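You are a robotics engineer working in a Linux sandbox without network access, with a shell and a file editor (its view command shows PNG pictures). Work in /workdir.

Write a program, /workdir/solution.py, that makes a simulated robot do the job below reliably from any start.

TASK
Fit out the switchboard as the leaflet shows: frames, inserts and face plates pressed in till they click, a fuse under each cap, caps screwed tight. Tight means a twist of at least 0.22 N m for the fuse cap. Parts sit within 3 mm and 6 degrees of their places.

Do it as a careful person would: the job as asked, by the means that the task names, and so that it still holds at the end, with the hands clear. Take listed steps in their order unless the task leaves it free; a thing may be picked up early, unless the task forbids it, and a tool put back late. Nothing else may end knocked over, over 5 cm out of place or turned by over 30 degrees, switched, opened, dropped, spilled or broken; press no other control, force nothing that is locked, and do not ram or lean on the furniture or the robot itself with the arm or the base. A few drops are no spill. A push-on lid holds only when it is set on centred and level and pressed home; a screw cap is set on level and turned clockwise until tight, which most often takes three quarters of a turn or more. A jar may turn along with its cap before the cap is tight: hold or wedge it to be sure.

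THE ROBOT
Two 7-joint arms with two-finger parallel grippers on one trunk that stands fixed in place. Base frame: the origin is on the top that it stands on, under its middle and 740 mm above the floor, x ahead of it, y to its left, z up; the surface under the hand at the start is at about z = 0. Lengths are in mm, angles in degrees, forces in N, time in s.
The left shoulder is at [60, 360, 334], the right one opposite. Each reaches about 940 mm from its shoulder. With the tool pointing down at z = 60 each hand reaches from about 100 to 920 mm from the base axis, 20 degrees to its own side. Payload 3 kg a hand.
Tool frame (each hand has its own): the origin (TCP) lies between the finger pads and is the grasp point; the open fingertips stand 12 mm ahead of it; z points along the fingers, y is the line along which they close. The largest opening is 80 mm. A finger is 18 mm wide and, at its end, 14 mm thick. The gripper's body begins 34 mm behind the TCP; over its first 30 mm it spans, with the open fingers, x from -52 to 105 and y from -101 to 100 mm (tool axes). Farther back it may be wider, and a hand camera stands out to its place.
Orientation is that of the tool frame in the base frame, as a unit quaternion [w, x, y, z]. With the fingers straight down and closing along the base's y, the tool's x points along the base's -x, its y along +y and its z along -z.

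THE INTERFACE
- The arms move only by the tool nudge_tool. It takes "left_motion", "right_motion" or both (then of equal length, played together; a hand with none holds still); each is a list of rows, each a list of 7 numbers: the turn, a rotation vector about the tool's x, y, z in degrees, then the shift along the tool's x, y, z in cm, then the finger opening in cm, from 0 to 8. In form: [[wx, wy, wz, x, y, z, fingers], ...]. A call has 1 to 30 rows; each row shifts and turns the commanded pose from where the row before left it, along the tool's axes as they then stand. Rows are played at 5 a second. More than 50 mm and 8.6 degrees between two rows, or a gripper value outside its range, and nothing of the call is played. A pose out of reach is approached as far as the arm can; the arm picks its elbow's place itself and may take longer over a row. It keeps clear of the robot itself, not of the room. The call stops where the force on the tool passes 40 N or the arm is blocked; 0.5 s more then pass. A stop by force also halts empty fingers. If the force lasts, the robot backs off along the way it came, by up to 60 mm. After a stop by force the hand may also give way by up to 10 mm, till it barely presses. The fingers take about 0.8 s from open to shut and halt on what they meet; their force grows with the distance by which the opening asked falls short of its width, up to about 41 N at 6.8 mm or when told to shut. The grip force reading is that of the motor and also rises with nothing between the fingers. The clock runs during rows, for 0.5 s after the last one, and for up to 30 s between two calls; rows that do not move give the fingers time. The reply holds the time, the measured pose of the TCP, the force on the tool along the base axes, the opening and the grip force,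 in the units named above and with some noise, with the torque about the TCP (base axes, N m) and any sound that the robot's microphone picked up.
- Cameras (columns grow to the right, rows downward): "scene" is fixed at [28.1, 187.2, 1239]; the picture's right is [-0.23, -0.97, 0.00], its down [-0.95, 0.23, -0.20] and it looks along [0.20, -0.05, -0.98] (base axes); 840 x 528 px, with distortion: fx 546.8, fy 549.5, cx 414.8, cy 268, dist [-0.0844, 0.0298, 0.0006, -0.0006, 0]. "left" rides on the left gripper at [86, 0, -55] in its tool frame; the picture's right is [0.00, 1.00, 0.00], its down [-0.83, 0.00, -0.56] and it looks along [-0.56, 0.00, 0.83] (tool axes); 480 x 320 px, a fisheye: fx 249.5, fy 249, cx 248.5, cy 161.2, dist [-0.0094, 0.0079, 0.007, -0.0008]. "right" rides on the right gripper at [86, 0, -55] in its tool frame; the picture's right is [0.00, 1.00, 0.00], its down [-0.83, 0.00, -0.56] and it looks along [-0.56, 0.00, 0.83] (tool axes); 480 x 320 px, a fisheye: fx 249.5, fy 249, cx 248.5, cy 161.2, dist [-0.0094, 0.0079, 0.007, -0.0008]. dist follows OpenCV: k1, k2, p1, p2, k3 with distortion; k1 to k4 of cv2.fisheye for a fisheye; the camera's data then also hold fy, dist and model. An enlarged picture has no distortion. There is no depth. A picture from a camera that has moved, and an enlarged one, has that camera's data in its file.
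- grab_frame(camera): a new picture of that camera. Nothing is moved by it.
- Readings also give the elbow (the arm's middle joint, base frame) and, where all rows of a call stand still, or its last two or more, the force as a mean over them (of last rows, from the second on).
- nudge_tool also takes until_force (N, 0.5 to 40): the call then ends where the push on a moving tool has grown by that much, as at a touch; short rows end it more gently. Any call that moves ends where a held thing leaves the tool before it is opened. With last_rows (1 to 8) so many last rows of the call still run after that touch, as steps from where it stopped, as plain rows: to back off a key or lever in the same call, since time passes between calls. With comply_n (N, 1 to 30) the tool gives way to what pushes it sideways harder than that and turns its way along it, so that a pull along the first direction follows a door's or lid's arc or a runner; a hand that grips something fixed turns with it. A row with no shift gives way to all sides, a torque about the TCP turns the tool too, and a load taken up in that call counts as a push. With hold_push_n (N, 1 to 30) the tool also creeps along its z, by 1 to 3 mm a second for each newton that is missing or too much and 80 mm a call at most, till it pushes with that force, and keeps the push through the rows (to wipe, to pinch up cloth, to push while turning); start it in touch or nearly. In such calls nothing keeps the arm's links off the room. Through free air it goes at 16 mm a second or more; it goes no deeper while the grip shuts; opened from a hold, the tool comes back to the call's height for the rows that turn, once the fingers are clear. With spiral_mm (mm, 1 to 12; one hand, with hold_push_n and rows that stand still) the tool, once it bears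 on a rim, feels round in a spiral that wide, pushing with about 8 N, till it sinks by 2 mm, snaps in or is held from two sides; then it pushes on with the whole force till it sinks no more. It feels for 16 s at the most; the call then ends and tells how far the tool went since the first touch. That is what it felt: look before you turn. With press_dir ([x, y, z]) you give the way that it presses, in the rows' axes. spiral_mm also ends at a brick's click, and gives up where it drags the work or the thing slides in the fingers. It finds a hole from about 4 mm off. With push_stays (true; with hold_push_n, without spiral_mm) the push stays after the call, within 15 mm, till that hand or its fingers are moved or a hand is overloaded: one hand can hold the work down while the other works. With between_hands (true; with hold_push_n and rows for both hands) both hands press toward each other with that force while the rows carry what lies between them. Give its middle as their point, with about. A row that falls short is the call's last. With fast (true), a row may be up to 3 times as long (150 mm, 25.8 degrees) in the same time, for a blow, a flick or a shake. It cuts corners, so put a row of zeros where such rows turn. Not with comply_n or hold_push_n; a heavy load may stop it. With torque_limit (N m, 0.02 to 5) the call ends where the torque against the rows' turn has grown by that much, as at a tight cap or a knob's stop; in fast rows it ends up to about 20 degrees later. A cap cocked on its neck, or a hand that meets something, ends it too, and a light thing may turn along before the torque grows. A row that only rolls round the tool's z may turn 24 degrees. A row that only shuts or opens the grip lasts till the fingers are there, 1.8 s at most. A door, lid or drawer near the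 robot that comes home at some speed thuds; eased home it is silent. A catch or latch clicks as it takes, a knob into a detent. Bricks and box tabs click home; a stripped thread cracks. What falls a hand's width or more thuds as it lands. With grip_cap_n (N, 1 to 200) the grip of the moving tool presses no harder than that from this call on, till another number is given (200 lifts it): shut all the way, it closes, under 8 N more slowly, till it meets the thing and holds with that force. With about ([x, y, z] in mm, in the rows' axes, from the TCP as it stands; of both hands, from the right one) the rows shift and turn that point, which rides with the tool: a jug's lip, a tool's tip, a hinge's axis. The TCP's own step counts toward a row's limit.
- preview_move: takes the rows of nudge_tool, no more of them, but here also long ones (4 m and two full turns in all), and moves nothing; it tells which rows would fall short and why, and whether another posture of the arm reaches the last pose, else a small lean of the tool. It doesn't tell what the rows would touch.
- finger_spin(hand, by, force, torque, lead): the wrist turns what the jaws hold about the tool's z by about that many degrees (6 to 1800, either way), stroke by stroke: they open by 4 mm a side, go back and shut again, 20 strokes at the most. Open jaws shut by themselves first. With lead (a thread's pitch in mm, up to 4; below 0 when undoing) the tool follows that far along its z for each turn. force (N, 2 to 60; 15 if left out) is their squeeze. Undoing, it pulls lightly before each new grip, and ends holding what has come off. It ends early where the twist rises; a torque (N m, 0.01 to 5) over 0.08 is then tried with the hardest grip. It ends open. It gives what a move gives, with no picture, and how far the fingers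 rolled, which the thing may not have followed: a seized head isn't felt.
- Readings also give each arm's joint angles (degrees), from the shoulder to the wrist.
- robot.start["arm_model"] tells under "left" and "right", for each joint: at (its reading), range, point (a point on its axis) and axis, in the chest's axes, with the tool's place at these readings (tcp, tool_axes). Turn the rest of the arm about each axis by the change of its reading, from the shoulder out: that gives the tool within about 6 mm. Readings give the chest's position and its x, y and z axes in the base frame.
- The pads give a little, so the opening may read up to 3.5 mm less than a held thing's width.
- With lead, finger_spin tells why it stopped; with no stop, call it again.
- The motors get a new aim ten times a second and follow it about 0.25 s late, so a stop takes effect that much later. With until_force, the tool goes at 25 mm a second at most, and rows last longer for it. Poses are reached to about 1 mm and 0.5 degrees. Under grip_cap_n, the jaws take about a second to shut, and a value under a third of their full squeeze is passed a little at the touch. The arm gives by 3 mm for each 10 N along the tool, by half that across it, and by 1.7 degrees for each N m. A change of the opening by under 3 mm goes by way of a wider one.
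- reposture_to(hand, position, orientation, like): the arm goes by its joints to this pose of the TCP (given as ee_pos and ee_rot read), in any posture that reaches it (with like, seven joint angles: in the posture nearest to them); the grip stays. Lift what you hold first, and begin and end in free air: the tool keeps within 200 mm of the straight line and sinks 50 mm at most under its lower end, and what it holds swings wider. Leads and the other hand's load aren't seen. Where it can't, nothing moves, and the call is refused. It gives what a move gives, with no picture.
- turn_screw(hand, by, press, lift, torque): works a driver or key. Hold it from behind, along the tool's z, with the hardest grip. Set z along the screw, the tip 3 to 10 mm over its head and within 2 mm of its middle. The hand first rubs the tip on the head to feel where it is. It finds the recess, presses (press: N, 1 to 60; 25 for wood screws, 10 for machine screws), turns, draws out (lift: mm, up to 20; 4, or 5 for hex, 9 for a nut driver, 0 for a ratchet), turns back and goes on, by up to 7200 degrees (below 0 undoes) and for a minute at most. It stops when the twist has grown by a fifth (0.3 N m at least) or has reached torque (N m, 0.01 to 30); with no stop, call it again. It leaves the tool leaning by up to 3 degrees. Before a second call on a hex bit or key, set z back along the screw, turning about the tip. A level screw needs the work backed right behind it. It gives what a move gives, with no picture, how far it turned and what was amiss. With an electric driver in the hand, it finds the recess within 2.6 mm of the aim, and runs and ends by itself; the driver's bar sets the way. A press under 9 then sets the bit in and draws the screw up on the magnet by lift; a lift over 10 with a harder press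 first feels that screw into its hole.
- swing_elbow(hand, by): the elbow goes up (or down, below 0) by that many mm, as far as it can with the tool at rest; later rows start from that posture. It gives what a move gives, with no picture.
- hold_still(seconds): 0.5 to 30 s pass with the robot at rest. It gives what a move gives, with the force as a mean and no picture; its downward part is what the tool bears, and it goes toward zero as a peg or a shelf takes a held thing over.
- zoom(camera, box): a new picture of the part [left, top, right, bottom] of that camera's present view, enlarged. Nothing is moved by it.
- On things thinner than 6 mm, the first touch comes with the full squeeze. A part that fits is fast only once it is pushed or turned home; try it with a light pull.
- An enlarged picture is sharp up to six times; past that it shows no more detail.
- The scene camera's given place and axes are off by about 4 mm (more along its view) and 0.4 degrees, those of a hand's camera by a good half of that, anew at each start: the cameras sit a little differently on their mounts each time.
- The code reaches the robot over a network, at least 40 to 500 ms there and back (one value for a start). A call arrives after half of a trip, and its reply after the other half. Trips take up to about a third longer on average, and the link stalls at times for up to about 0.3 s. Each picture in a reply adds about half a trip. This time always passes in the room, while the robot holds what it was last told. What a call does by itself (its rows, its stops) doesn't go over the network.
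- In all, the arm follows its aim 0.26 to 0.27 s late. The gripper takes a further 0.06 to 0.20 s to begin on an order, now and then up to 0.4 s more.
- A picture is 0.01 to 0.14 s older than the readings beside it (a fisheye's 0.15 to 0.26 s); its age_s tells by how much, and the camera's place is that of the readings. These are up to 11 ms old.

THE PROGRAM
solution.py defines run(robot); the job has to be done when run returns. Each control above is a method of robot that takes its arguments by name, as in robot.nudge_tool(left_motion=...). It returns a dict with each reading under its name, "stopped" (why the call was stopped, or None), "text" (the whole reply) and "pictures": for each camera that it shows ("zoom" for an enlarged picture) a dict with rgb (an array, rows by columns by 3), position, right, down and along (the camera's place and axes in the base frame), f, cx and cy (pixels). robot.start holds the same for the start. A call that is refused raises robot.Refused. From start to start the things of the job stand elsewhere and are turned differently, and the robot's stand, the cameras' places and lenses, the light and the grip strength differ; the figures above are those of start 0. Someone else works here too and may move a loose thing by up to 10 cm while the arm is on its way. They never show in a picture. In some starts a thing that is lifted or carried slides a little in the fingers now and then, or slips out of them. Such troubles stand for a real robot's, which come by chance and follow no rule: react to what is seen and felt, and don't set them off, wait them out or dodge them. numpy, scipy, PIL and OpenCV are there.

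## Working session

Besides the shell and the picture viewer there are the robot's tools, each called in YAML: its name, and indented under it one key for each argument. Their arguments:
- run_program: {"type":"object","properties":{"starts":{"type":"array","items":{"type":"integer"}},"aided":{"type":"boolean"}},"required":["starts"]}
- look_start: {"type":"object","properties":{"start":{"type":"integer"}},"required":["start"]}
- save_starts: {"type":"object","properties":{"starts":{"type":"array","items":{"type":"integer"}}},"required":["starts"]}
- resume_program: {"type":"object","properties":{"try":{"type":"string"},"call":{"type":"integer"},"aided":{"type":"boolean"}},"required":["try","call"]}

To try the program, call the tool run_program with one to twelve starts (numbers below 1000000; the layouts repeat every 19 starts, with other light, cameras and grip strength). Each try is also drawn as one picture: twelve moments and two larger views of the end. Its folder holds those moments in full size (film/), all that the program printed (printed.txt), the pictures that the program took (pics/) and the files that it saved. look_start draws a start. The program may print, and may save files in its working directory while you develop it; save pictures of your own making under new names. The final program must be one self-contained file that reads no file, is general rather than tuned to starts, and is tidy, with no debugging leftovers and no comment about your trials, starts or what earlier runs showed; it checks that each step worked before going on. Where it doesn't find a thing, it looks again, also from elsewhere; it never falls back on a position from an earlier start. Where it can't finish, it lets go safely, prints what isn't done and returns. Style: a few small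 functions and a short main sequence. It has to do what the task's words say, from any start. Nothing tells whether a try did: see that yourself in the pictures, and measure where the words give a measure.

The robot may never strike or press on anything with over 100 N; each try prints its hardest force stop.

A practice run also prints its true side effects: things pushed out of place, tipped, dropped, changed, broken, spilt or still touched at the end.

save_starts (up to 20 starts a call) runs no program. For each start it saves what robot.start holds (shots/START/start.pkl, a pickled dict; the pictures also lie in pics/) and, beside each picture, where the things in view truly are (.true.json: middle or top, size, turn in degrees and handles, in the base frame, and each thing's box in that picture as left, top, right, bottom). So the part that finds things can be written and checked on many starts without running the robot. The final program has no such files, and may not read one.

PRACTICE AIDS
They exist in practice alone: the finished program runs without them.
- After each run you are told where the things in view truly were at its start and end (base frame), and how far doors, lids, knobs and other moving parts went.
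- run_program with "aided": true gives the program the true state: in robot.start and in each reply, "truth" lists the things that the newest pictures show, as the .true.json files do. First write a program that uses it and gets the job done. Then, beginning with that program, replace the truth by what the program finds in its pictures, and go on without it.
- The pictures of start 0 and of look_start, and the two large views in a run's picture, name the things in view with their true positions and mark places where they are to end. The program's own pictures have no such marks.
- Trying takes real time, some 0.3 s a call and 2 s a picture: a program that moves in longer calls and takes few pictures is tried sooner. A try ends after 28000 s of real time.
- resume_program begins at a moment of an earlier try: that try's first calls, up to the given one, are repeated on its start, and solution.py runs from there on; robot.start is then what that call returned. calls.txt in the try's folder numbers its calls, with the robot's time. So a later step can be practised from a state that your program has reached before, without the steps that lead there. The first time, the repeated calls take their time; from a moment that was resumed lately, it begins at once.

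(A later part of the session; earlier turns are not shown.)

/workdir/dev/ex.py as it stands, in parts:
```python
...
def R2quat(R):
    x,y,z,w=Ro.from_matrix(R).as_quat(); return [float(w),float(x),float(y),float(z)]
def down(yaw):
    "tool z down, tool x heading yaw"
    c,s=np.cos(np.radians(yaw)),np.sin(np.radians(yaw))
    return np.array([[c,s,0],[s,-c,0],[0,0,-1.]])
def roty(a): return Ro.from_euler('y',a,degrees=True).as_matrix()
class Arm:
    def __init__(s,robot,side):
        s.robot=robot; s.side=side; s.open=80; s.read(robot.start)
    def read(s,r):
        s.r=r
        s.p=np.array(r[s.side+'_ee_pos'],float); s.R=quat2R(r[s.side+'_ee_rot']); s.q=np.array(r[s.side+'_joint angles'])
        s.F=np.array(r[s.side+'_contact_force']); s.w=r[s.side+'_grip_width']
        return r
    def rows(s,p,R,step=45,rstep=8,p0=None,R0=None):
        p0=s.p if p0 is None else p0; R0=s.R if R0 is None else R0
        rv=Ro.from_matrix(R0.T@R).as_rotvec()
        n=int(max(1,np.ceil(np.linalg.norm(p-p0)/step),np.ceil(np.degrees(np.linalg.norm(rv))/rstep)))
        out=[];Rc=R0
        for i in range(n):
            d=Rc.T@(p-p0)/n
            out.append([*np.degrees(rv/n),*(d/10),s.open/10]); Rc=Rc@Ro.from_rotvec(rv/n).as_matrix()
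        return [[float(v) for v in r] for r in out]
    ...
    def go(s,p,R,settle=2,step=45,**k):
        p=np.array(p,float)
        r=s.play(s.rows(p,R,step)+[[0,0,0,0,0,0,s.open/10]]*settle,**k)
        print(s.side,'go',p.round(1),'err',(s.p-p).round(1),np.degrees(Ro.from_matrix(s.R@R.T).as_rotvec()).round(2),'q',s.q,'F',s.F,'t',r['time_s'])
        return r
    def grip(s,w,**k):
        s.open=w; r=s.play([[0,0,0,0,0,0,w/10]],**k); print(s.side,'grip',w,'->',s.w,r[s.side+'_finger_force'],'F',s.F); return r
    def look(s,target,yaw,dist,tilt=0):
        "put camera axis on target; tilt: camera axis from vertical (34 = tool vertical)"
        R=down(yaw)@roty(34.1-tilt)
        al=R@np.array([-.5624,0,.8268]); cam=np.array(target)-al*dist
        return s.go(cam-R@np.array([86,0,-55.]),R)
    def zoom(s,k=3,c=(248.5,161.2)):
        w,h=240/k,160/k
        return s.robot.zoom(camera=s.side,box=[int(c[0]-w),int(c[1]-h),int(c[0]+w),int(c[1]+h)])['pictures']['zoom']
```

```bash
cd /workdir; head -12 runs/004_start2/printed.txt; ls runs/004_start2/pics/*.png; cat > dev/mont.py <<'E'
import sys,cv2,numpy as np
out,cols,scale=sys.argv[1],int(sys.argv[2]),float(sys.argv[3])
ims=[cv2.imread(f) for f in sys.argv[4:]]
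h=max(i.shape[0] for i in ims); w=max(i.shape[1] for i in ims)
def pad(i,f):
    o=np.zeros((h,w,3),np.uint8); o[:i.shape[0],:i.shape[1]]=i
    o=cv2.resize(o,None,fx=scale,fy=scale,interpolation=cv2.INTER_AREA if scale<1 else cv2.INTER_CUBIC)
    cv2.putText(o,f.split('/')[-1][:-4],(3,14),0,.45,(0,255,255),1); return o
ims=[pad(i,f) for i,f in zip(ims,sys.argv[4:])]
while len(ims)%cols: ims.append(np.zeros_like(ims[0]))
cv2.imwrite(out,np.vstack([np.hstack(ims[k:k+cols]) for k in range(0,len(ims),cols)]))
E
python3 dev/mont.py pics/a.png 3 1 $(ls runs/004_start2/pics/*zoom.png | head -9); cat $(ls runs/004_start2/pics/*zoom.json | head -1)
```

```text
right go [ 350. -250.  250.] err [1.8 1.4 1.7] [ 0.11 -0.11  0.  ] q [ 14.  -37.7   7.7 166.2   6.   51.3  16.3] F [-0.9 -1.  -0.2] t 1.6
[ 352.2 -248.5  251.8] [0.0, 0.0, 1.0, 0.0]
[ 352.2 -248.5  251.8] [0.0, 0.0, 1.0, 0.0]
[ 352.2 -248.5  251.8] [0.0, 0.0, 1.0, 0.0]
[ 352.2 -248.5  251.8]
[ 351.4 -148.6  252. ]
[ 351.6 -248.8  253.8]
[ 351.7 -248.7  253.7]
left go [400. 330. 300.] err [ 1.1 -0.3  0.7] [0. 0. 0.] q [  7.6 -35.4  -2.5 157.1  -1.7  58.3   6.5] F [0.7 0.2 0. ] t 11.2
left go [476.9 334.  113.2] err [-0.6  1.1  0.3] [-0.11 -0.02  0.03] q [  7.2  18.5  -4.5 127.8   3.2  67.9   0.4] F [-0.5 -1.2 -0.6] t 13.2
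left go [418.6 334.   91.1] err [-1.4  0.5 -1. ] [-0.01 -0.06  0.23] q [  8.7   1.8  -5.  166.8  -2.4   5.4   6.3] F [0.  0.1 0.5] t 15.3
left go [400. 330. 200.] err [ 2.4 -2.9 -0.8] [ 0.11 -0.   -0.34] q [  9.  -22.8  -4.  164.6  -2.6  38.2   7. ] F [ 0.8 -0.8  0.6] t 17.0
runs/004_start2/pics/000_left.png
runs/004_start2/pics/000_right.png
runs/004_start2/pics/000_scene.png
runs/004_start2/pics/013_zoom.png
runs/004_start2/pics/015_zoom.png
runs/004_start2/pics/021_zoom.png
runs/004_start2/pics/024_zoom.png
runs/004_start2/pics/027_zoom.png
runs/004_start2/pics/030_zoom.png
runs/004_start2/pics/033_zoom.png
runs/004_start2/pics/038_zoom.png
runs/004_start2/pics/042_zoom.png
runs/004_start2/pics/044_zoom.png
runs/004_start2/pics/046_zoom.png
runs/004_start2/pics/048_zoom.png
{"position": [436.6, 336.6, 206.4], "right": [0.0002, 1.0, -0.0021], "down": [1.0, -0.0002, 0.0009], "along": [0.0009, -0.0022, -1.0], "f": 577.5, "cx": 241.1, "cy": 240.3, "age_s": 0.184}
```

View /workdir/pics/a.png

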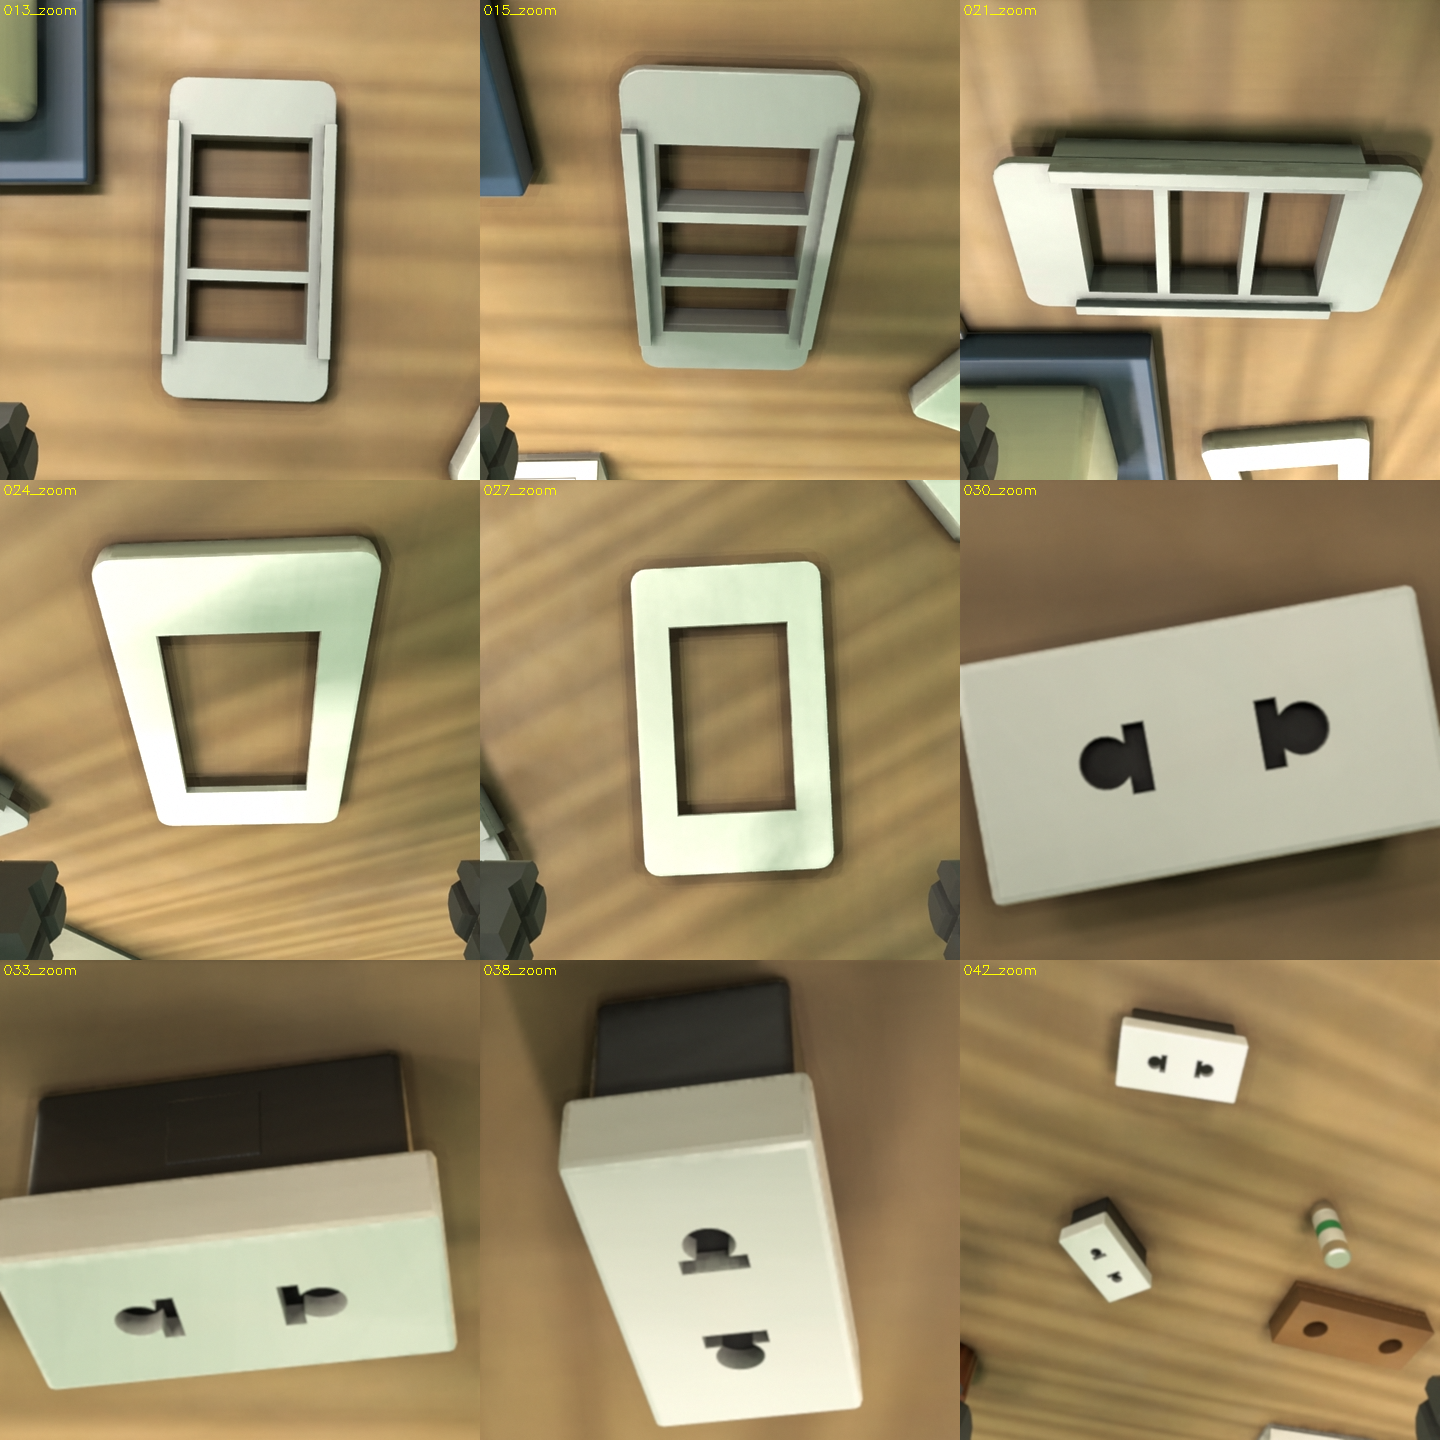

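```bash
cd /workdir; cat > dev/kin.py <<'E'
import numpy as np
LOW = np.array([-164, -99, -164, 6, -164, -33, -209.])
HIGH = np.array([164, 99, 164, 174, 164, 179, 119.])
DH = [(0, 334, 0), (0, 0, -90), (0, 316, 90), (82.5, 0, 90), (-82.5, 384, -90), (0, 0, 90), (88, 0, 90)]
def link_frames(q):
    """Frames (..., 8, 4, 4) of the right arm's seven links and its TCP, about its own foot."""
    angles = np.radians(q * [1, 1, 1, -1, 1, -1, 1] + [0, 0, 0, 0, 0, 180, 0])
    T, out = np.eye(4), []
    for (a, d, twist), th in zip(DH, np.moveaxis(angles, -1, 0)):
        c, s, cw, sw, o = np.cos(th), np.sin(th), np.cos(np.radians(twist)), np.sin(np.radians(twist)), np.zeros_like(th)
        step = np.stack([c, -s, o, o + a, s * cw, c * cw, o - sw, o - sw * d, s * sw, c * sw, o + cw, o + cw * d, o, o, o, o + 1], -1)
        T = T @ step.reshape(*th.shape, 4, 4)
        out.append(T)
    tool = np.diag([-1., -1, 1, 1]); tool[2, 3] = 207
    return np.stack(out + [T @ tool], -3)
def fk(q, side):
    T = link_frames(np.asarray(q, float)); T[..., :3, 3] += [60, -360, 0]
    M = np.diag([1., -1 if side == 'left' else 1, 1, 1])
    return M @ T @ M
def unit(v): return v / np.linalg.norm(v, axis=-1, keepdims=True)
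def dot(a, b): return (a * b).sum(-1)
def ik(T, side, step=3.):
    M = np.diag([1., -1 if side == 'left' else 1, 1, 1]); T = M @ T @ M
    q7 = np.tile(np.arange(LOW[6], HIGH[6], step), 4); n = len(q7) // 4
    bend, flip = np.repeat([1, -1, 1, -1], n), np.repeat([1, 1, -1, -1], n)
    c, s = np.cos(np.radians(q7))[:, None], np.sin(np.radians(q7))[:, None]
    z7 = T[:3, 2]; x6 = -c * T[:3, 0] + s * T[:3, 1]; z6 = np.cross(x6, -z7)
    w = T[:3, 3] - 207 * z7 - 88 * x6 - [60, -360, 334]
    d = np.linalg.norm(w, axis=1)
    upper, fore = np.hypot(316, 82.5), np.hypot(384, 82.5)
    with np.errstate(invalid='ignore'):
        q4 = np.pi + np.arctan2(82.5, 316) + np.arctan2(82.5, 384) - np.arccos((upper**2 + fore**2 - d**2) / (2 * upper * fore))
        along = 384 + 316 * np.cos(q4) + 82.5 * np.sin(q4)
        a, b = dot(w, x6), w @ z7
        q6 = np.arctan2(b, a) + bend * np.arccos(along / np.hypot(a, b))
    z5 = np.cos(q6)[:, None] * x6 + np.sin(q6)[:, None] * z7
    x4 = unit(w - along[:, None] * z5)
    return q7,q4,q6,z5,x4
E
python3 - <<'E'
import sys; sys.path.insert(0,'/workdir/dev')
from kin import *
import pickle
np.set_printoptions(precision=3,suppress=True)
for i in (0,3,7):
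    d=pickle.load(open(f'/workdir/shots/{i}/start.pkl','rb'))
    for s in ('left','right'):
        T=fk(d[s+'_joint angles'],s); print(T[7,:3,3]-d[s+'_ee_pos'],T[7,:3,:3].ravel(),T[3,:3,3]-d[s+'_elbow'])
print(fk([86.8, -59.4, -73.8, 156.8, -62.9, 67.9, -117.2],'right')[7])
print(fk([0,0,0,90,0,90,0],'right')[:,:3])
E
```

```text
[ 0.233 -0.156 -0.252] [-1.  0. -0.  0.  1. -0.  0. -0. -1.] [0.453 1.586 0.228]
[ 0.265 -0.595 -0.178] [-1.     0.001 -0.001  0.001  1.    -0.     0.001 -0.    -1.   ] [ 1.342 -0.981  3.09 ]
[ 0.071 -0.129  0.207] [-1.     0.     0.     0.     1.    -0.001 -0.    -0.001 -1.   ] [-0.997  0.615  0.153]
[ 0.265 -0.699 -0.361] [-1.     0.002  0.     0.002  1.    -0.001 -0.    -0.001 -1.   ] [-0.073 -1.246  2.374]
[-0.263  0.1   -0.674] [-1.     0.    -0.001  0.     1.     0.001  0.001  0.001 -1.   ] [-0.115  1.193 -1.269]
[0.199 0.544 0.403] [-1.    -0.001  0.001 -0.001  1.    -0.    -0.001 -0.    -1.   ] [-1.226 -1.651 -0.606]
[[   1.      -0.002    0.     399.896]
 [  -0.002   -1.       0.004 -249.946]
 [   0.      -0.004   -1.     199.365]
 [   0.       0.       0.       1.   ]]
[[[   1.     0.     0.    60. ]
  [   0.     1.     0.  -360. ]
  [   0.     0.     1.   334. ]]

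 [[   1.     0.     0.    60. ]
  [   0.     0.     1.  -360. ]
  [   0.    -1.     0.   334. ]]

 [[   1.     0.     0.    60. ]
  [   0.     1.     0.  -360. ]
  [   0.     0.     1.   650. ]]

 [[   0.     1.     0.   142.5]
  [  -0.     0.    -1.  -360. ]
  [  -1.     0.     0.   650. ]]

 [[   0.     0.     1.   526.5]
  [  -0.     1.    -0.  -360. ]
  [  -1.    -0.     0.   732.5]]

 [[   1.     0.     0.   526.5]
  [   0.     0.    -1.  -360. ]
  [   0.     1.     0.   732.5]]

 [[   1.     0.     0.   614.5]
  [   0.    -1.    -0.  -360. ]
  [   0.     0.    -1.   732.5]]

 [[  -1.     0.     0.   614.5]
  [   0.     1.    -0.  -360. ]
  [   0.    -0.    -1.   525.5]]]
```

```bash
cd /workdir; python3 - <<'E'
s=open('dev/kin.py').read()
s=s[:s.index('def ik(')]+'''
def ik(T, side, step=3.):
    M = np.diag([1., -1 if side == 'left' else 1, 1, 1]); T = M @ T @ M
    q7, bend, flip = (g.ravel() for g in np.meshgrid(np.radians(np.arange(LOW[6], HIGH[6], step)), [1, -1], [1, -1]))
    mix = lambda a, u, b, v: a[:, None] * u + b[:, None] * v
    turn = lambda u, v, axis: np.arctan2(dot(np.cross(u, v), axis), dot(u, v))
    z7, x6 = T[:3, 2], mix(-np.cos(q7), T[:3, 0], np.sin(q7), T[:3, 1])
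    w = T[:3, 3] - 207 * z7 - 88 * x6 - [60, -360, 334]
    upper, fore = np.hypot(316, 82.5), np.hypot(384, 82.5)
    with np.errstate(invalid='ignore'):
        q4 = np.arctan2(82.5, 316) + np.arctan2(82.5, 384) + np.arccos((dot(w, w) - upper**2 - fore**2) / (2 * upper * fore))
        along, a, b = 384 + 316 * np.cos(q4) + 82.5 * np.sin(q4), dot(w, x6), w @ z7
        q6 = np.arctan2(a, b) + bend * np.arccos(along / np.hypot(a, b))
    z5 = mix(np.sin(q6), x6, np.cos(q6), z7)
    x4 = unit(along[:, None] * z5 - w)
    z3, x3 = mix(-np.sin(q4), x4, np.cos(q4), z5), mix(np.cos(q4), x4, np.sin(q4), z5)
    q1, q2 = np.arctan2(flip * z3[:, 1], flip * z3[:, 0]), flip * np.arccos(z3[:, 2].clip(-1, 1))
    q3 = turn(np.stack([np.cos(q1) * np.cos(q2), np.sin(q1) * np.cos(q2), -np.sin(q2)], 1), x3, z3)
    q5 = turn(x4, mix(-np.cos(q6), x6, np.sin(q6), z7), z5)
    q = np.degrees(np.stack([q1, q2, q3, q4, q5, (q6 + np.pi / 2) % (2 * np.pi) - np.pi / 2, q7], 1))
    return q[((q > LOW) & (q < HIGH)).all(1)]
def pose(p,R):
    T=np.eye(4); T[:3,:3]=R; T[:3,3]=p; return T
NATURAL=np.array([0,0,0,130,0,55,-45.])
def best(T,side,q0=None):
    q=ik(T,side,1.)
    if not len(q): return None
    m=np.minimum(q-LOW,HIGH-q)
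    cost=(((q-NATURAL)*[.5,.3,1,.3,1,.3,.2])**2).sum(1)+(np.maximum(0,15-m)**2).sum(1)*20
    return q[cost.argmin()]
'''
open('dev/kin.py','w').write(s)
s=open('dev/ex.py').read()
s=s.replace("class Arm:","from kin import *\nclass Arm:")
s=s.replace("s.open=80; s.read(robot.start)","s.open=80; s.read(robot.start); s.cp,s.cR=s.p,s.R")
s=s.replace("p0=s.p if p0 is None else p0; R0=s.R if R0 is None else R0","p0=s.cp if p0 is None else p0; R0=s.cR if R0 is None else R0")
s=s.replace("        print(s.side,'go'","        s.cp,s.cR=(s.p,s.R) if r['stopped'] else (p,R)\n        print(s.side,'go'")
s=s.replace("        return s.go(cam-R@np.array([86,0,-55.]),R)","        return s.jump(cam-R@np.array([86,0,-55.]),R)")
s+='''    def jump(s,p,R,q=None):
        p=np.array(p,float)
        if q is None: q=best(pose(p,R),s.side)
        if q is None: print('no ik',p); return
        try: r=s.read(s.robot.reposture_to(hand=s.side,position=p.tolist(),orientation=R2quat(R),like=q.tolist()))
        except s.robot.Refused as e: print('refused',p,q.round(),e); return
        s.cp,s.cR=p,R
        print(s.side,'jump',p.round(1),'err',(s.p-p).round(1),np.degrees(Ro.from_matrix(s.R@R.T).as_rotvec()).round(2),'q',s.q,'dq',(s.q-q).round(),'t',r['time_s'],r['stopped'] or '')
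        return r
    def aim(s,cam,target,yaw):
        "camera at cam looking at target; picture's up leans to heading yaw"
        al=unit(np.array(target,float)-cam); up=np.array([np.cos(np.radians(yaw)),np.sin(np.radians(yaw)),0]) if yaw is not None else np.array([0,0,-1.])
        right=unit(np.cross(al,up)); dn=np.cross(al,right)
        C=np.array([[0,1,0],[-.8268,0,-.5624],[-.5624,0,.8268]])
        R=Ro.from_matrix(np.stack([right,dn,al],1)@C).as_matrix()
        return s.jump(np.array(cam)-R@np.array([86,0,-55.]),R)
    def snap(s): return s.robot.grab_frame(camera=s.side)['pictures'][s.side]
'''
open('dev/ex.py','w').write(s)
E
python3 - <<'E'
import sys; sys.path.insert(0,'/workdir/dev')
from ex import *
np.set_printoptions(precision=2,suppress=True,linewidth=150)
rng=np.random.default_rng(0)
for side in ('left','right'):
  for k in range(3):
    q=rng.uniform(LOW,HIGH); T=fk(q,side)[7]; t=time.time(); Q=ik(T,side)
    print(len(Q),np.abs(fk(Q,side)[:,7]-T).max() if len(Q) else 0,np.abs(Q-q).max(1).min() if len(Q) else 0,time.time()-t)
E
cat > solution.py <<'E'
import sys; sys.path.insert(0,'/workdir/dev')
from ex import *
def run(robot):
    L,R=Arm(robot,'left'),Arm(robot,'right')
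    L.jump([400,450,330],down(180))
    R.jump([400,-200,250],down(180))
    R.look([345,140,50],180,230,0); R.zoom(2.2)
    R.look([335,-30,40],180,200,0); R.zoom(2.2)
    R.look([335,-30,40],180,200,45); R.zoom(2.2)
    R.look([345,140,50],180,200,45); R.zoom(2.2)
    R.jump([345,0,250],down(270))
    R.look([335,-30,30],270,220,55); R.zoom(2.2)
    R.jump([400,-300,250],down(270))
    R.aim([400,-420,200],[0,0,100],None); R.snap(); R.zoom(1.7)
    R.jump([400,-300,250],down(270))
    R.aim([620,-420,250],[620,120,150],None); R.snap();R.zoom(1.7)
    R.jump([400,-300,250],down(270))
    L.jump([400,150,220],down(180))
    R.aim([400,-170,260],[400,150,260],None); R.zoom(1.7)
    L.jump([400,150,220],down(270)); R.zoom(1.7); R.zoom(4)
    L.grip(10); R.zoom(4)
E
```

```text
68 6.821210263296962e-13 36.77942001133924 0.003483295440673828
39 4.547473508864641e-13 4.280181349129407 0.002038240432739258
14 4.547473508864641e-13 0.9309369694885135 0.001966238021850586
96 3.410605131648481e-13 0.7139911186034738 0.002408742904663086
62 6.252776074688882e-13 6.194279516577893 0.002989530563354492
74 3.410605131648481e-13 10.281325747123745 0.00232696533203125
```

run_program:
  starts: [2]

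```text
start 2: the program ran to its end; ended at 39 s after 30 calls; force stops 0; side effects: none; picture: runs/005_start2/film.png
truly, at the start (base frame, mm): cartridge fuse middle [399.0, -197.0, 18.0], turned -97.0 degrees; cartridge fuse middle [292.0, -184.0, 18.0], turned 59.0 degrees; socket insert middle [341.0, -291.0, 13.0], turned 100.0 degrees; socket insert middle [188.0, -189.0, 13.0], turned 86.0 degrees; socket insert middle [445.0, -290.0, 13.0], turned 45.0 degrees; face plate middle [481.0, 151.0, 5.0], turned 10.0 degrees; grey mounting frame middle [437.0, 334.0, 7.0], turned -92.0 degrees; switch insert middle [423.0, -431.0, 13.0], turned 175.0 degrees; pilot lamp middle [210.0, 46.0, 13.0], turned 33.0 degrees; switch insert middle [481.0, -384.0, 13.0], turned -172.0 degrees; face plate middle [486.0, 463.0, 5.0], turned -118.0 degrees; green mounting frame middle [131.0, 70.0, 7.0], turned -173.0 degrees; blank insert middle [501.0, 15.0, 13.0], turned -135.0 degrees; bell push middle [212.0, -21.0, 13.0], turned 107.0 degrees; blank insert middle [124.0, -167.0, 13.0], turned 98.0 degrees; face plate middle [410.0, 606.0, 5.0], turned -81.0 degrees
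truly, at the end (base frame, mm): cartridge fuse middle [399.0, -197.0, 18.0], turned -97.0 degrees; cartridge fuse middle [292.0, -184.0, 18.0], turned 59.0 degrees; black mounting frame middle [152.0, 462.0, 7.0], turned 20.0 degrees; socket insert middle [341.0, -291.0, 13.0], turned 100.0 degrees; socket insert middle [188.0, -189.0, 13.0], turned 86.0 degrees; socket insert middle [445.0, -290.0, 13.0], turned 45.0 degrees; face plate middle [481.0, 151.0, 5.0], turned 10.0 degrees; grey mounting frame middle [437.0, 334.0, 7.0], turned -92.0 degrees; switch insert middle [423.0, -431.0, 13.0], turned 175.0 degrees; pilot lamp middle [210.0, 46.0, 13.0], turned 33.0 degrees; switch insert middle [481.0, -384.0, 13.0], turned -172.0 degrees; face plate middle [486.0, 463.0, 5.0], turned -118.0 degrees; green mounting frame middle [131.0, 70.0, 7.0], turned -173.0 degrees; blank insert middle [501.0, 15.0, 13.0], turned -135.0 degrees; bell push middle [212.0, -21.0, 13.0], turned 107.0 degrees; blank insert middle [124.0, -167.0, 13.0], turned 98.0 degrees
5.5  -2.  152.7  -1.2  62.7 -13.8] dq [ 1. -0. -1.  0. -0. -0.  0.] t 1.8 
right jump [ 400. -200.  250.] err [ 0.  -0.2 -0.4] [-0.   -0.11  0.  ] q [ 19.5 -23.6   5.9 156.3   3.2  47.2  22.8] dq [-1.  0.  1.  0.  0. -0. -0.] t 3.2 
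right jump [384.9 140.  186.2] err [ 0.2  0.3 -0.3] [-0.11  0.09  0.03] q [35.1 31.9 16.7 96.8 17.8 75.6 43.2] dq [-0.  0.  0. -0. -0.  0.  0.] t 5.7 
right jump [374.9 -30.  146.2] err [0.5 0.1 0.2] [-0.03  0.09 -0.11] q [ 25.6  16.5  13.4 126.2  18.8  66.2  27.5] dq [-2.  0.  2.  0. -1. -0.  0.] t 7.4 
right jump [288.1 -30.  143.4] err [-0.  -0.7  0. ] [ 0.14 -0.24 -0.22] q [ 39.   -4.5  16.3 159.2 -23.   20.2  76.8] dq [-4. -0.  4.  0.  1. -0. -0.] t 9.5 
right jump [298.1 140.  153.4] err [-0.3  0.8 -0.2] [-0.34  0.12 -0.03] q [ 59.   15.4   6.9 128.7 -21.5  33.7  83.3] dq [-1.  0.  1. -0. -0.  1.  0.] t 11.2 
right jump [345.   0. 250.] err [0.  0.1 0.1] [ 0.16 -0.    0.16] q [ 44.8  -8.7   6.8 141.7   1.5  46.8 -39.7] dq [ 4.  0. -4.  0. -1. -0.  0.] t 15.1 
right jump [ 335.  -110.5  135.1] err [ 0.2 -0.2  0. ] [ 0.04 -0.06 -0.09] q [  45.7   -6.4    0.2  163.5   62.9   16.2 -104. ] dq [ 2.  0. -2.  0.  0. -0.  0.] t 17.4 
right jump [ 400. -300.  250.] err [-0.3 -0.3  0.4] [-0.24 -0.08  0.16] q [  8.9 -29.9   1.3 161.3   0.5  48.5 -80.6] dq [ 1. -0. -1.  0. -1. -0.  0.] t 19.8 
right jump [ 331.5 -348.1  223.6] err [ 0.6 -0.4 -0.2] [-0.13 -0.18 -0.18] q [  -6.1  -13.9   -7.7  152.5   21.8   82.1 -157.5] dq [ 2. -0. -2.  0. -0. -0.  0.] t 22.4 
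right jump [ 400. -300.  250.] err [0.5 0.6 0.3] [-0.08  0.24 -0.16] q [  8.7 -29.6   1.5 160.9   0.9  48.9 -80.5] dq [ 1.  0. -1. -0. -0.  0.  0.] t 25.2 
right jump [ 620.  -320.4  272.4] err [ 0.4 -0.5  0.1] [0.2  0.04 0.11] q [ -10.3   11.1    1.8  117.5   48.5   69.1 -124.2] dq [ 0.  0. -0. -0.  0.  0. -0.] t 27.3 
right jump [ 400. -300.  250.] err [-0.6  0.2 -0.1] [-0.08 -0.08 -0.16] q [  8.9 -30.    1.3 161.4   0.6  48.5 -80.2] dq [ 1. -0. -1.  0. -1. -0.  1.] t 29.5 
left jump [400. 150. 220.] err [ 0.  -0.4  0.1] [ 0.23 -0.    0.  ] q [ 25.6 -15.3   6.4 153.8   2.4  41.5  30. ] dq [-1.  0.  1. -0.  0.  0.  0.] t 31.4 
right jump [400.  -76.2 300.2] err [0.  0.1 0. ] [-0.11 -0.08  0.14] q [  35.6  -21.3   -7.5  154.8   77.    45.8 -120.1] dq [-1.  0.  1. -0. -0.  0. -0.] t 34.0 
left jump [400. 150. 220.] err [ 0.2 -0.3  0.1] [ 0.08 -0.24  0.16] q [ -4.4 -19.   37.8 153.5  16.7  42.8 109.6] dq [ 0.  0. -0.  0. -0. -0.  1.] t 36.8 
left grip 10 -> 9.6 0.1 F [0.  0.5 0.2]
```

```bash
cd /workdir; ls runs/005_start2/pics/*.png | xargs -n1 basename | tr '\n' ' '; python3 dev/mont.py pics/a.png 4 1 $(ls runs/005_start2/pics/*.png | tail -n +4)
```

```text
000_left.png 000_right.png 000_scene.png 005_zoom.png 007_zoom.png 009_zoom.png 012_zoom.png 016_zoom.png 019_right.png 021_zoom.png 024_right.png 025_zoom.png 030_zoom.png 033_zoom.png 034_zoom.png 036_zoom.png 
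```

View /workdir/pics/a.png

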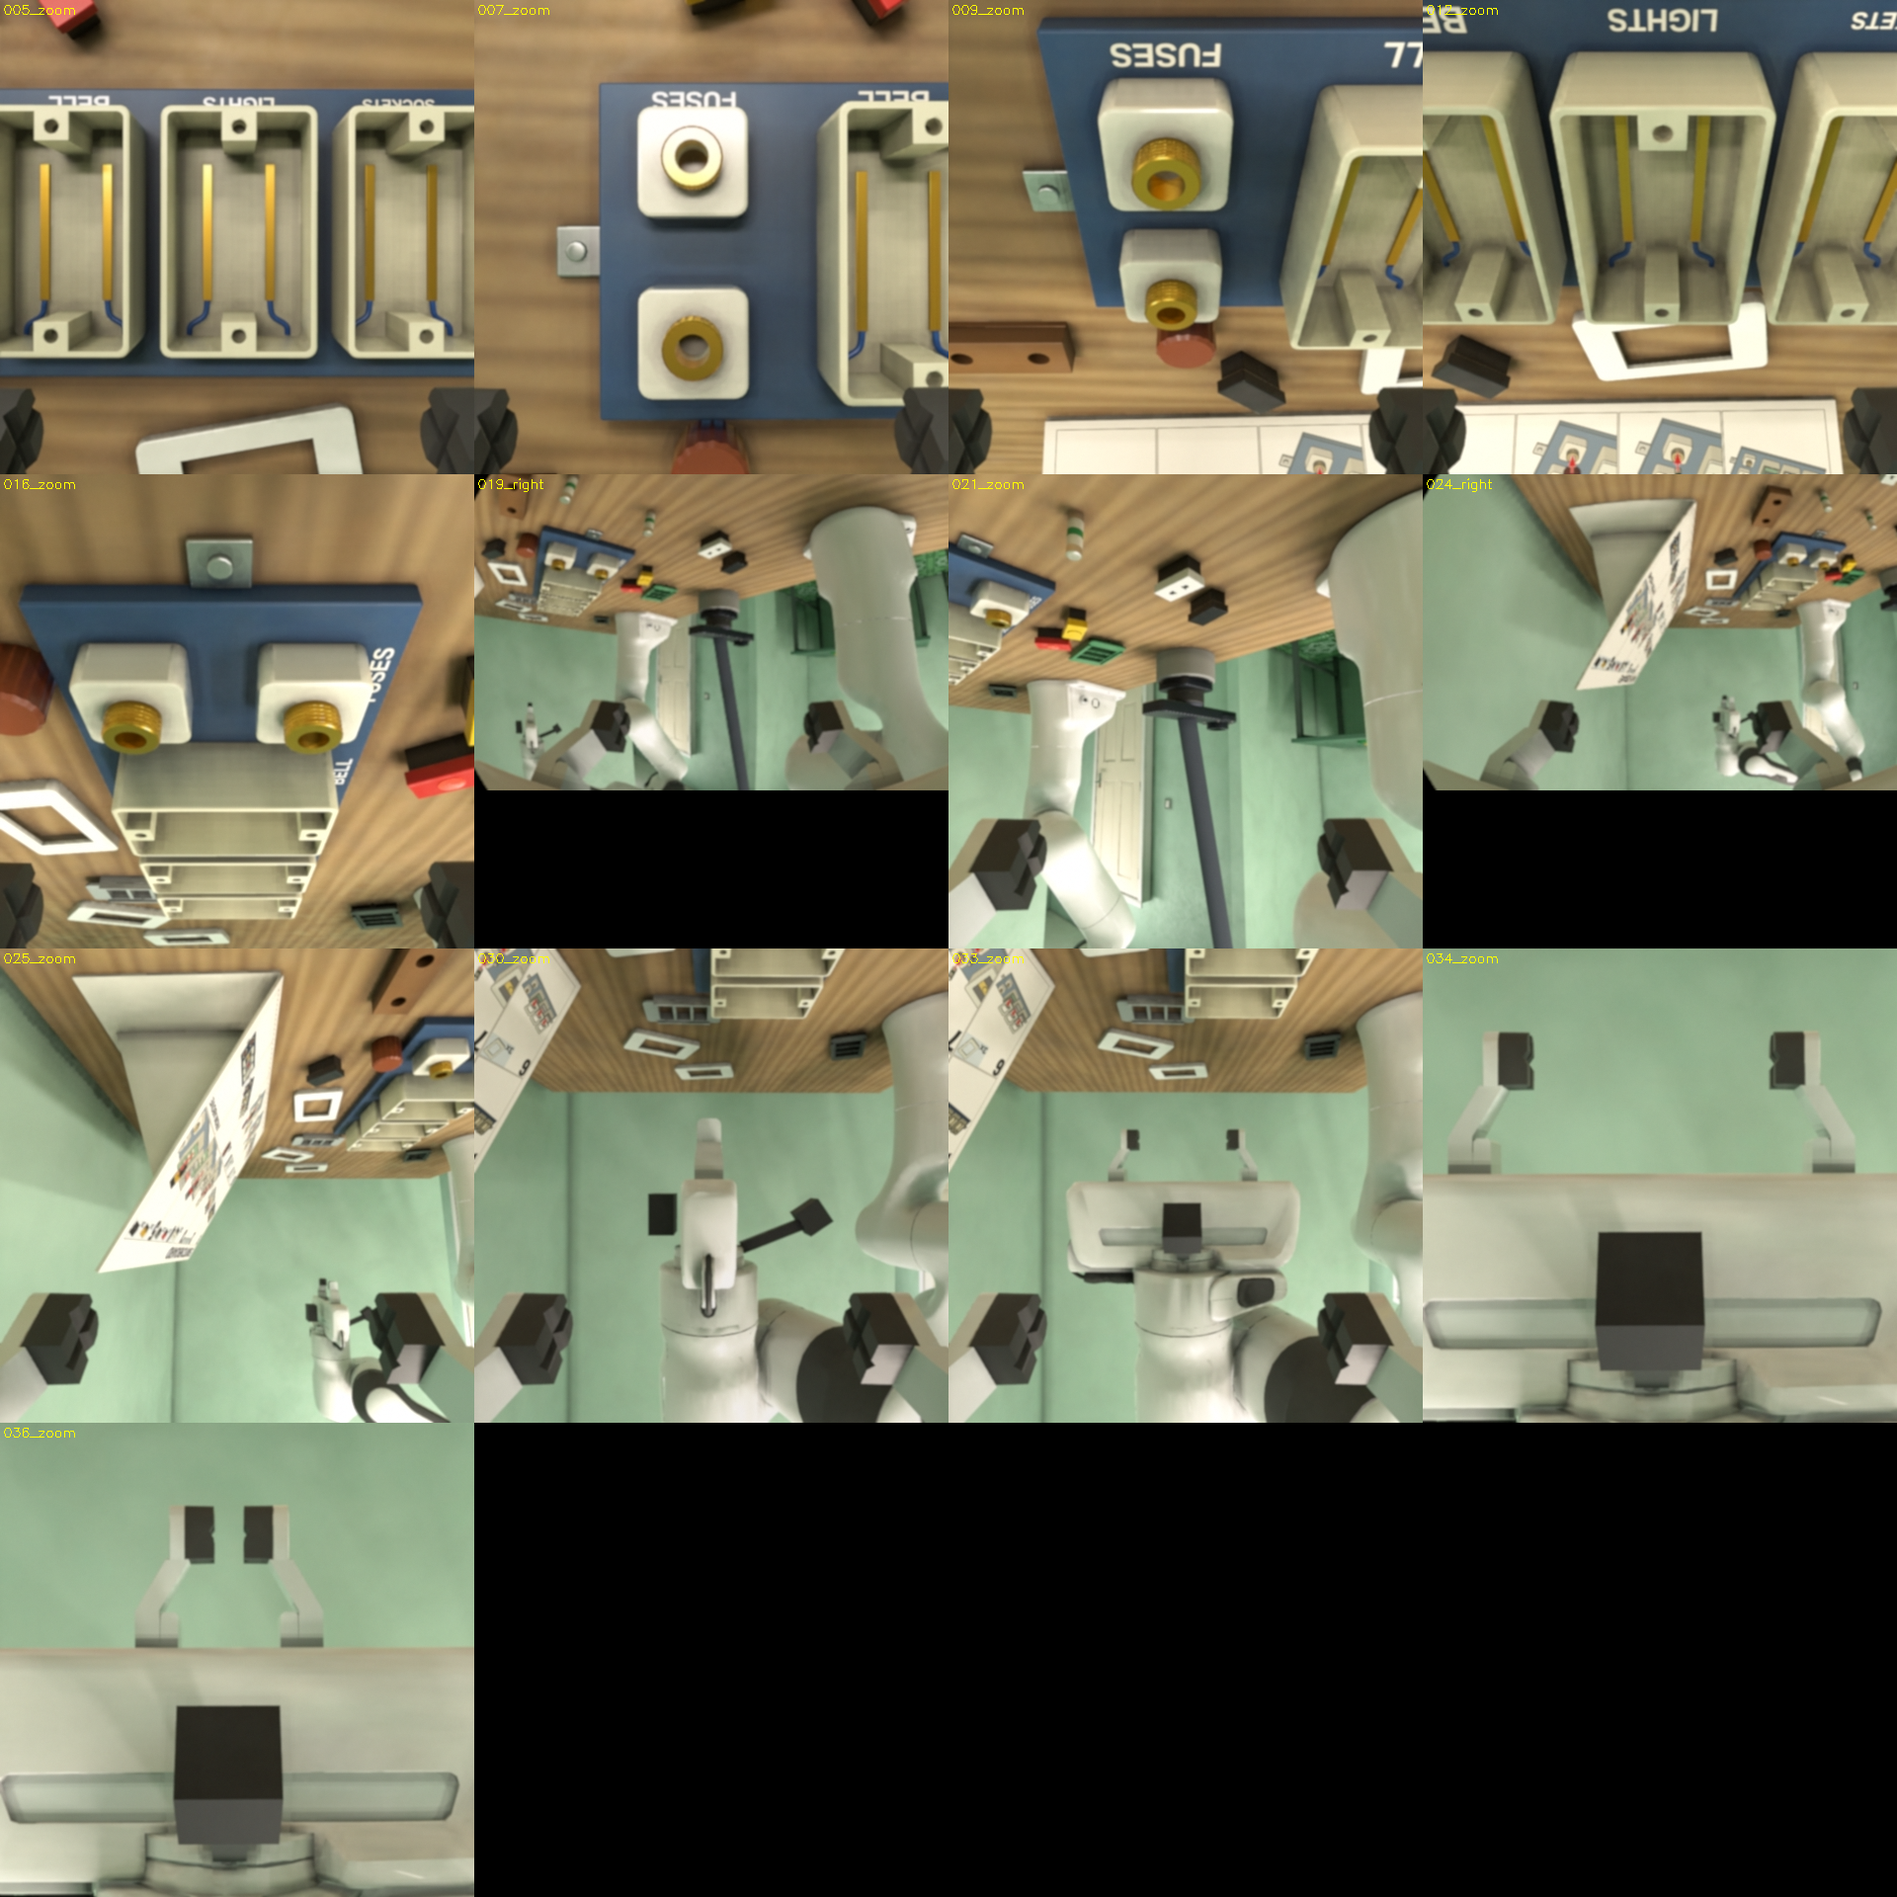

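```bash
cd /workdir; cat > dev/geo.py <<'E'
import numpy as np, json, cv2
np.set_printoptions(precision=1,suppress=True,linewidth=160)
def load(path):
    c=json.load(open(path+'.json')); c={k:(np.array(v) if isinstance(v,list) else v) for k,v in c.items()}
    c['rgb']=cv2.imread(path+'.png')[...,::-1].copy(); return c
def ray(c,u,v):
    d=c['along']+c['right']*(u-c['cx'])/c['f']+c['down']*(v-c['cy'])/c['f']; return d/np.linalg.norm(d)
def tri(*obs):
    A=np.zeros((3,3));b=np.zeros(3)
    for c,u,v in obs:
        d=ray(c,u,v);M=np.eye(3)-np.outer(d,d);A+=M;b+=M@c['position']
    return np.linalg.solve(A,b)
def onz(c,u,v,z):
    d=ray(c,u,v); return c['position']+d*(z-c['position'][2])/d[2]
def onp(c,u,v,ax,z):
    d=ray(c,u,v); return c['position']+d*(z-c['position'][ax])/d[ax]
E
python3 - <<'E'
import sys; sys.path.insert(0,'/workdir/dev')
from geo import *
P=lambda n:load(f'/workdir/runs/005_start2/pics/{n:03d}_zoom')
a,b,c,d,e=P(5),P(7),P(9),P(12),P(16)
print('holes',tri((a,242,128),(d,243,134)),tri((a,242,340),(d,241,316)),tri((a,52,340),(d,53,316),(b,465,383),(c,425,342)),tri((a,432,340),(d,429,316)))
z=tri((a,242,128),(d,243,134))[2]
print('rim',tri((a,242,107),(d,243,107)),tri((a,242,362),(d,241,327)))
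print('necks',tri((b,220,158),(c,220,184),(e,317,265)),tri((b,221,353),(c,225,317),(e,132,265)))
print('corners',tri((b,128,85),(c,91,30),(e,427,130)),tri((b,129,424),(c,150,309),(e,20,130)))
print('tab',tri((b,103,254),(c,99,197),(e,222,95)))
print('foot',onz(e,420,112,0),onz(e,27,112,0),onz(c,96,17,0))
print('holder top',tri((b,220,108),(c,220,112)),tri((b,220,219),(c,220,213)),tri((b,221,292),(c,225,264)))
g=P(25); 
print('leaflet foot',onz(g,285,25,0),onz(g,73,30,0))
s=load('/workdir/runs/002_start2/pics/001_zoom')
print(onz(s,108,467,0),onz(s,669,511,0),tri((s,743,55),(g,100,327)),tri((s,669,511),(g,285,25)))
h=P(30);
for uv in [(225,172),(250,172),(210,234),(265,234),(176,248),(204,290),(362,275),(342,252),(322,272),(188,315),(286,315),(188,380)]: print(uv,onp(h,*uv,1,150)-[400,150,220])
h=P(34)
for uv in [(62,85),(77,85),(112,85),(112,142),(62,135),(26,195),(68,195),(26,228),(351,85),(400,85),(112,113)]: print(uv,onp(h,*uv,1,150)-[400,150,220])
h=P(33)
for uv in [(127,237),(349,237),(120,260),(355,260),(122,330),(189,330),(189,385),(287,385),(342,345)]: print(uv,onp(h,*uv,1,150)-[400,150,220])
m=P(21); s=load('/workdir/runs/002_start2/pics/000_scene')
for uv in [(210,180),(270,180),(210,203),(200,232),(197,243),(290,245),(238,248),(250,248),(268,480),(288,480)]: print('mast',uv,onp(m,*uv,1,0))
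E
```

```text
holes [293.1 140.6  52.4] [389.8 140.3  53.9] [389.   53.8  53.8] [389.8 226.8  53.7]
rim [283.4 140.6  52.2] [400.1 140.2  52.8]
necks [302.8 -37.6  46.5] [379.  -37.8  46.7]
corners [263.4 -80.6  13.2] [418.1 -81.2  13.2]
tab [340.6 -94.1   8.8]
foot [263.6 -76.8   0. ] [420.8 -77.4   0. ] [262.7 -81.7   0. ]
holder top [279.9 -37.9  35.5] [325.6 -38.7  34.4] [355.8 -38.   34.3]
leaflet foot [ 579.9 -136.3    0. ] [ 775.3 -130.5    0. ]
[574.5 277.9   0. ] [ 593.7 -149.9    0. ] [ 734.1 -130.9  270.7] [ 582.8 -148.4   12. ]
(225, 172) [ 13.9   0.  -20.9]
(250, 172) [ -8.5   0.  -20.9]
(210, 234) [27.4  0.  34.7]
(265, 234) [-21.9   0.   34.7]
(176, 248) [57.8  0.  47.3]
(204, 290) [32.7  0.  84.9]
(362, 275) [-109.     0.    71.5]
(342, 252) [-91.    0.   50.9]
(322, 272) [-73.1   0.   68.8]
(188, 315) [ 47.1   0.  107.3]
(286, 315) [-40.8   0.  107.4]
(188, 380) [ 47.1   0.  165.5]
(62, 85) [ 58.8   0.  -10.9]
(77, 85) [ 53.9   0.  -10.9]
(112, 85) [ 42.3   0.  -10.9]
(112, 142) [42.3  0.   7.9]
(62, 135) [58.8  0.   5.6]
(26, 195) [70.6  0.  25.4]
(68, 195) [56.8  0.  25.4]
(26, 228) [70.6  0.  36.2]
(351, 85) [-36.4   0.  -10.9]
(400, 85) [-52.6   0.  -10.9]
(112, 113) [42.3  0.  -1.6]
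(127, 237) [101.6   0.   37.4]
(349, 237) [-97.4   0.   37.4]
(120, 260) [107.9   0.   58. ]
(355, 260) [-102.8    0.    58. ]
(122, 330) [106.    0.  120.7]
(189, 330) [ 46.1   0.  120.7]
(189, 385) [ 46.1   0.  170. ]
(287, 385) [-41.7   0.  170.1]
(342, 345) [-91.1   0.  134.3]
mast (210, 180) [69.3  0.  11.4]
mast (270, 180) [-71.4   0.  -22.9]
mast (210, 203) [68.7  0.  48.5]
mast (200, 232) [86.8  0.  96.8]
mast (197, 243) [ 91.9  -0.  114. ]
mast (290, 245) [-125.2    0.    92.9]
mast (238, 248) [  9.4  -0.  112.8]
mast (250, 248) [-18.2   0.  109.9]
mast (268, 480) [-55.4   0.  476. ]
mast (288, 480) [-104.4    0.   491. ]
```

```bash
cd /workdir; cat > solution.py <<'E'
import sys; sys.path.insert(0,'/workdir/dev')
from ex import *
def run(robot):
    L,R=Arm(robot,'left'),Arm(robot,'right')
    L.jump([400,450,330],down(180))
    R.jump([400,-200,250],down(180))
    for box in ([200,-40,300,60],[200,0,300,100],[380,100,480,200],[200,210,300,310],[230,240,270,280],[0,0,480,320]):
        try:
            r=robot.zoom(camera='right',box=box); p=r['pictures']['zoom']; print(box,r['text'],{k:(v.shape if k=='rgb' else v) for k,v in p.items()})
        except robot.Refused as e: print(box,e)
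    for yaw in (180,260,310,100):
        R.look([341,100,50],yaw,260,22); R.zoom(1.7)
        R.look([341,-20,50],yaw,200,30); R.zoom(2)
    R.jump([400,-250,250],down(180))
    for yaw in (180,270):
        R.look([445,-290,25],yaw,160,25); R.zoom(5)
    R.look([399,-197,20],180,160,45); R.zoom(6)
    R.look([450,-35,20],270,170,35); R.zoom(5)
    R.look([470,-150,10],270,200,15); R.zoom(3)
    R.jump([400,-300,300],down(180))
    for yaw in (180,100,50,260):
        L.look([341,140,50],yaw,260,22); L.zoom(1.7)
E
```

```text
(no output)
```

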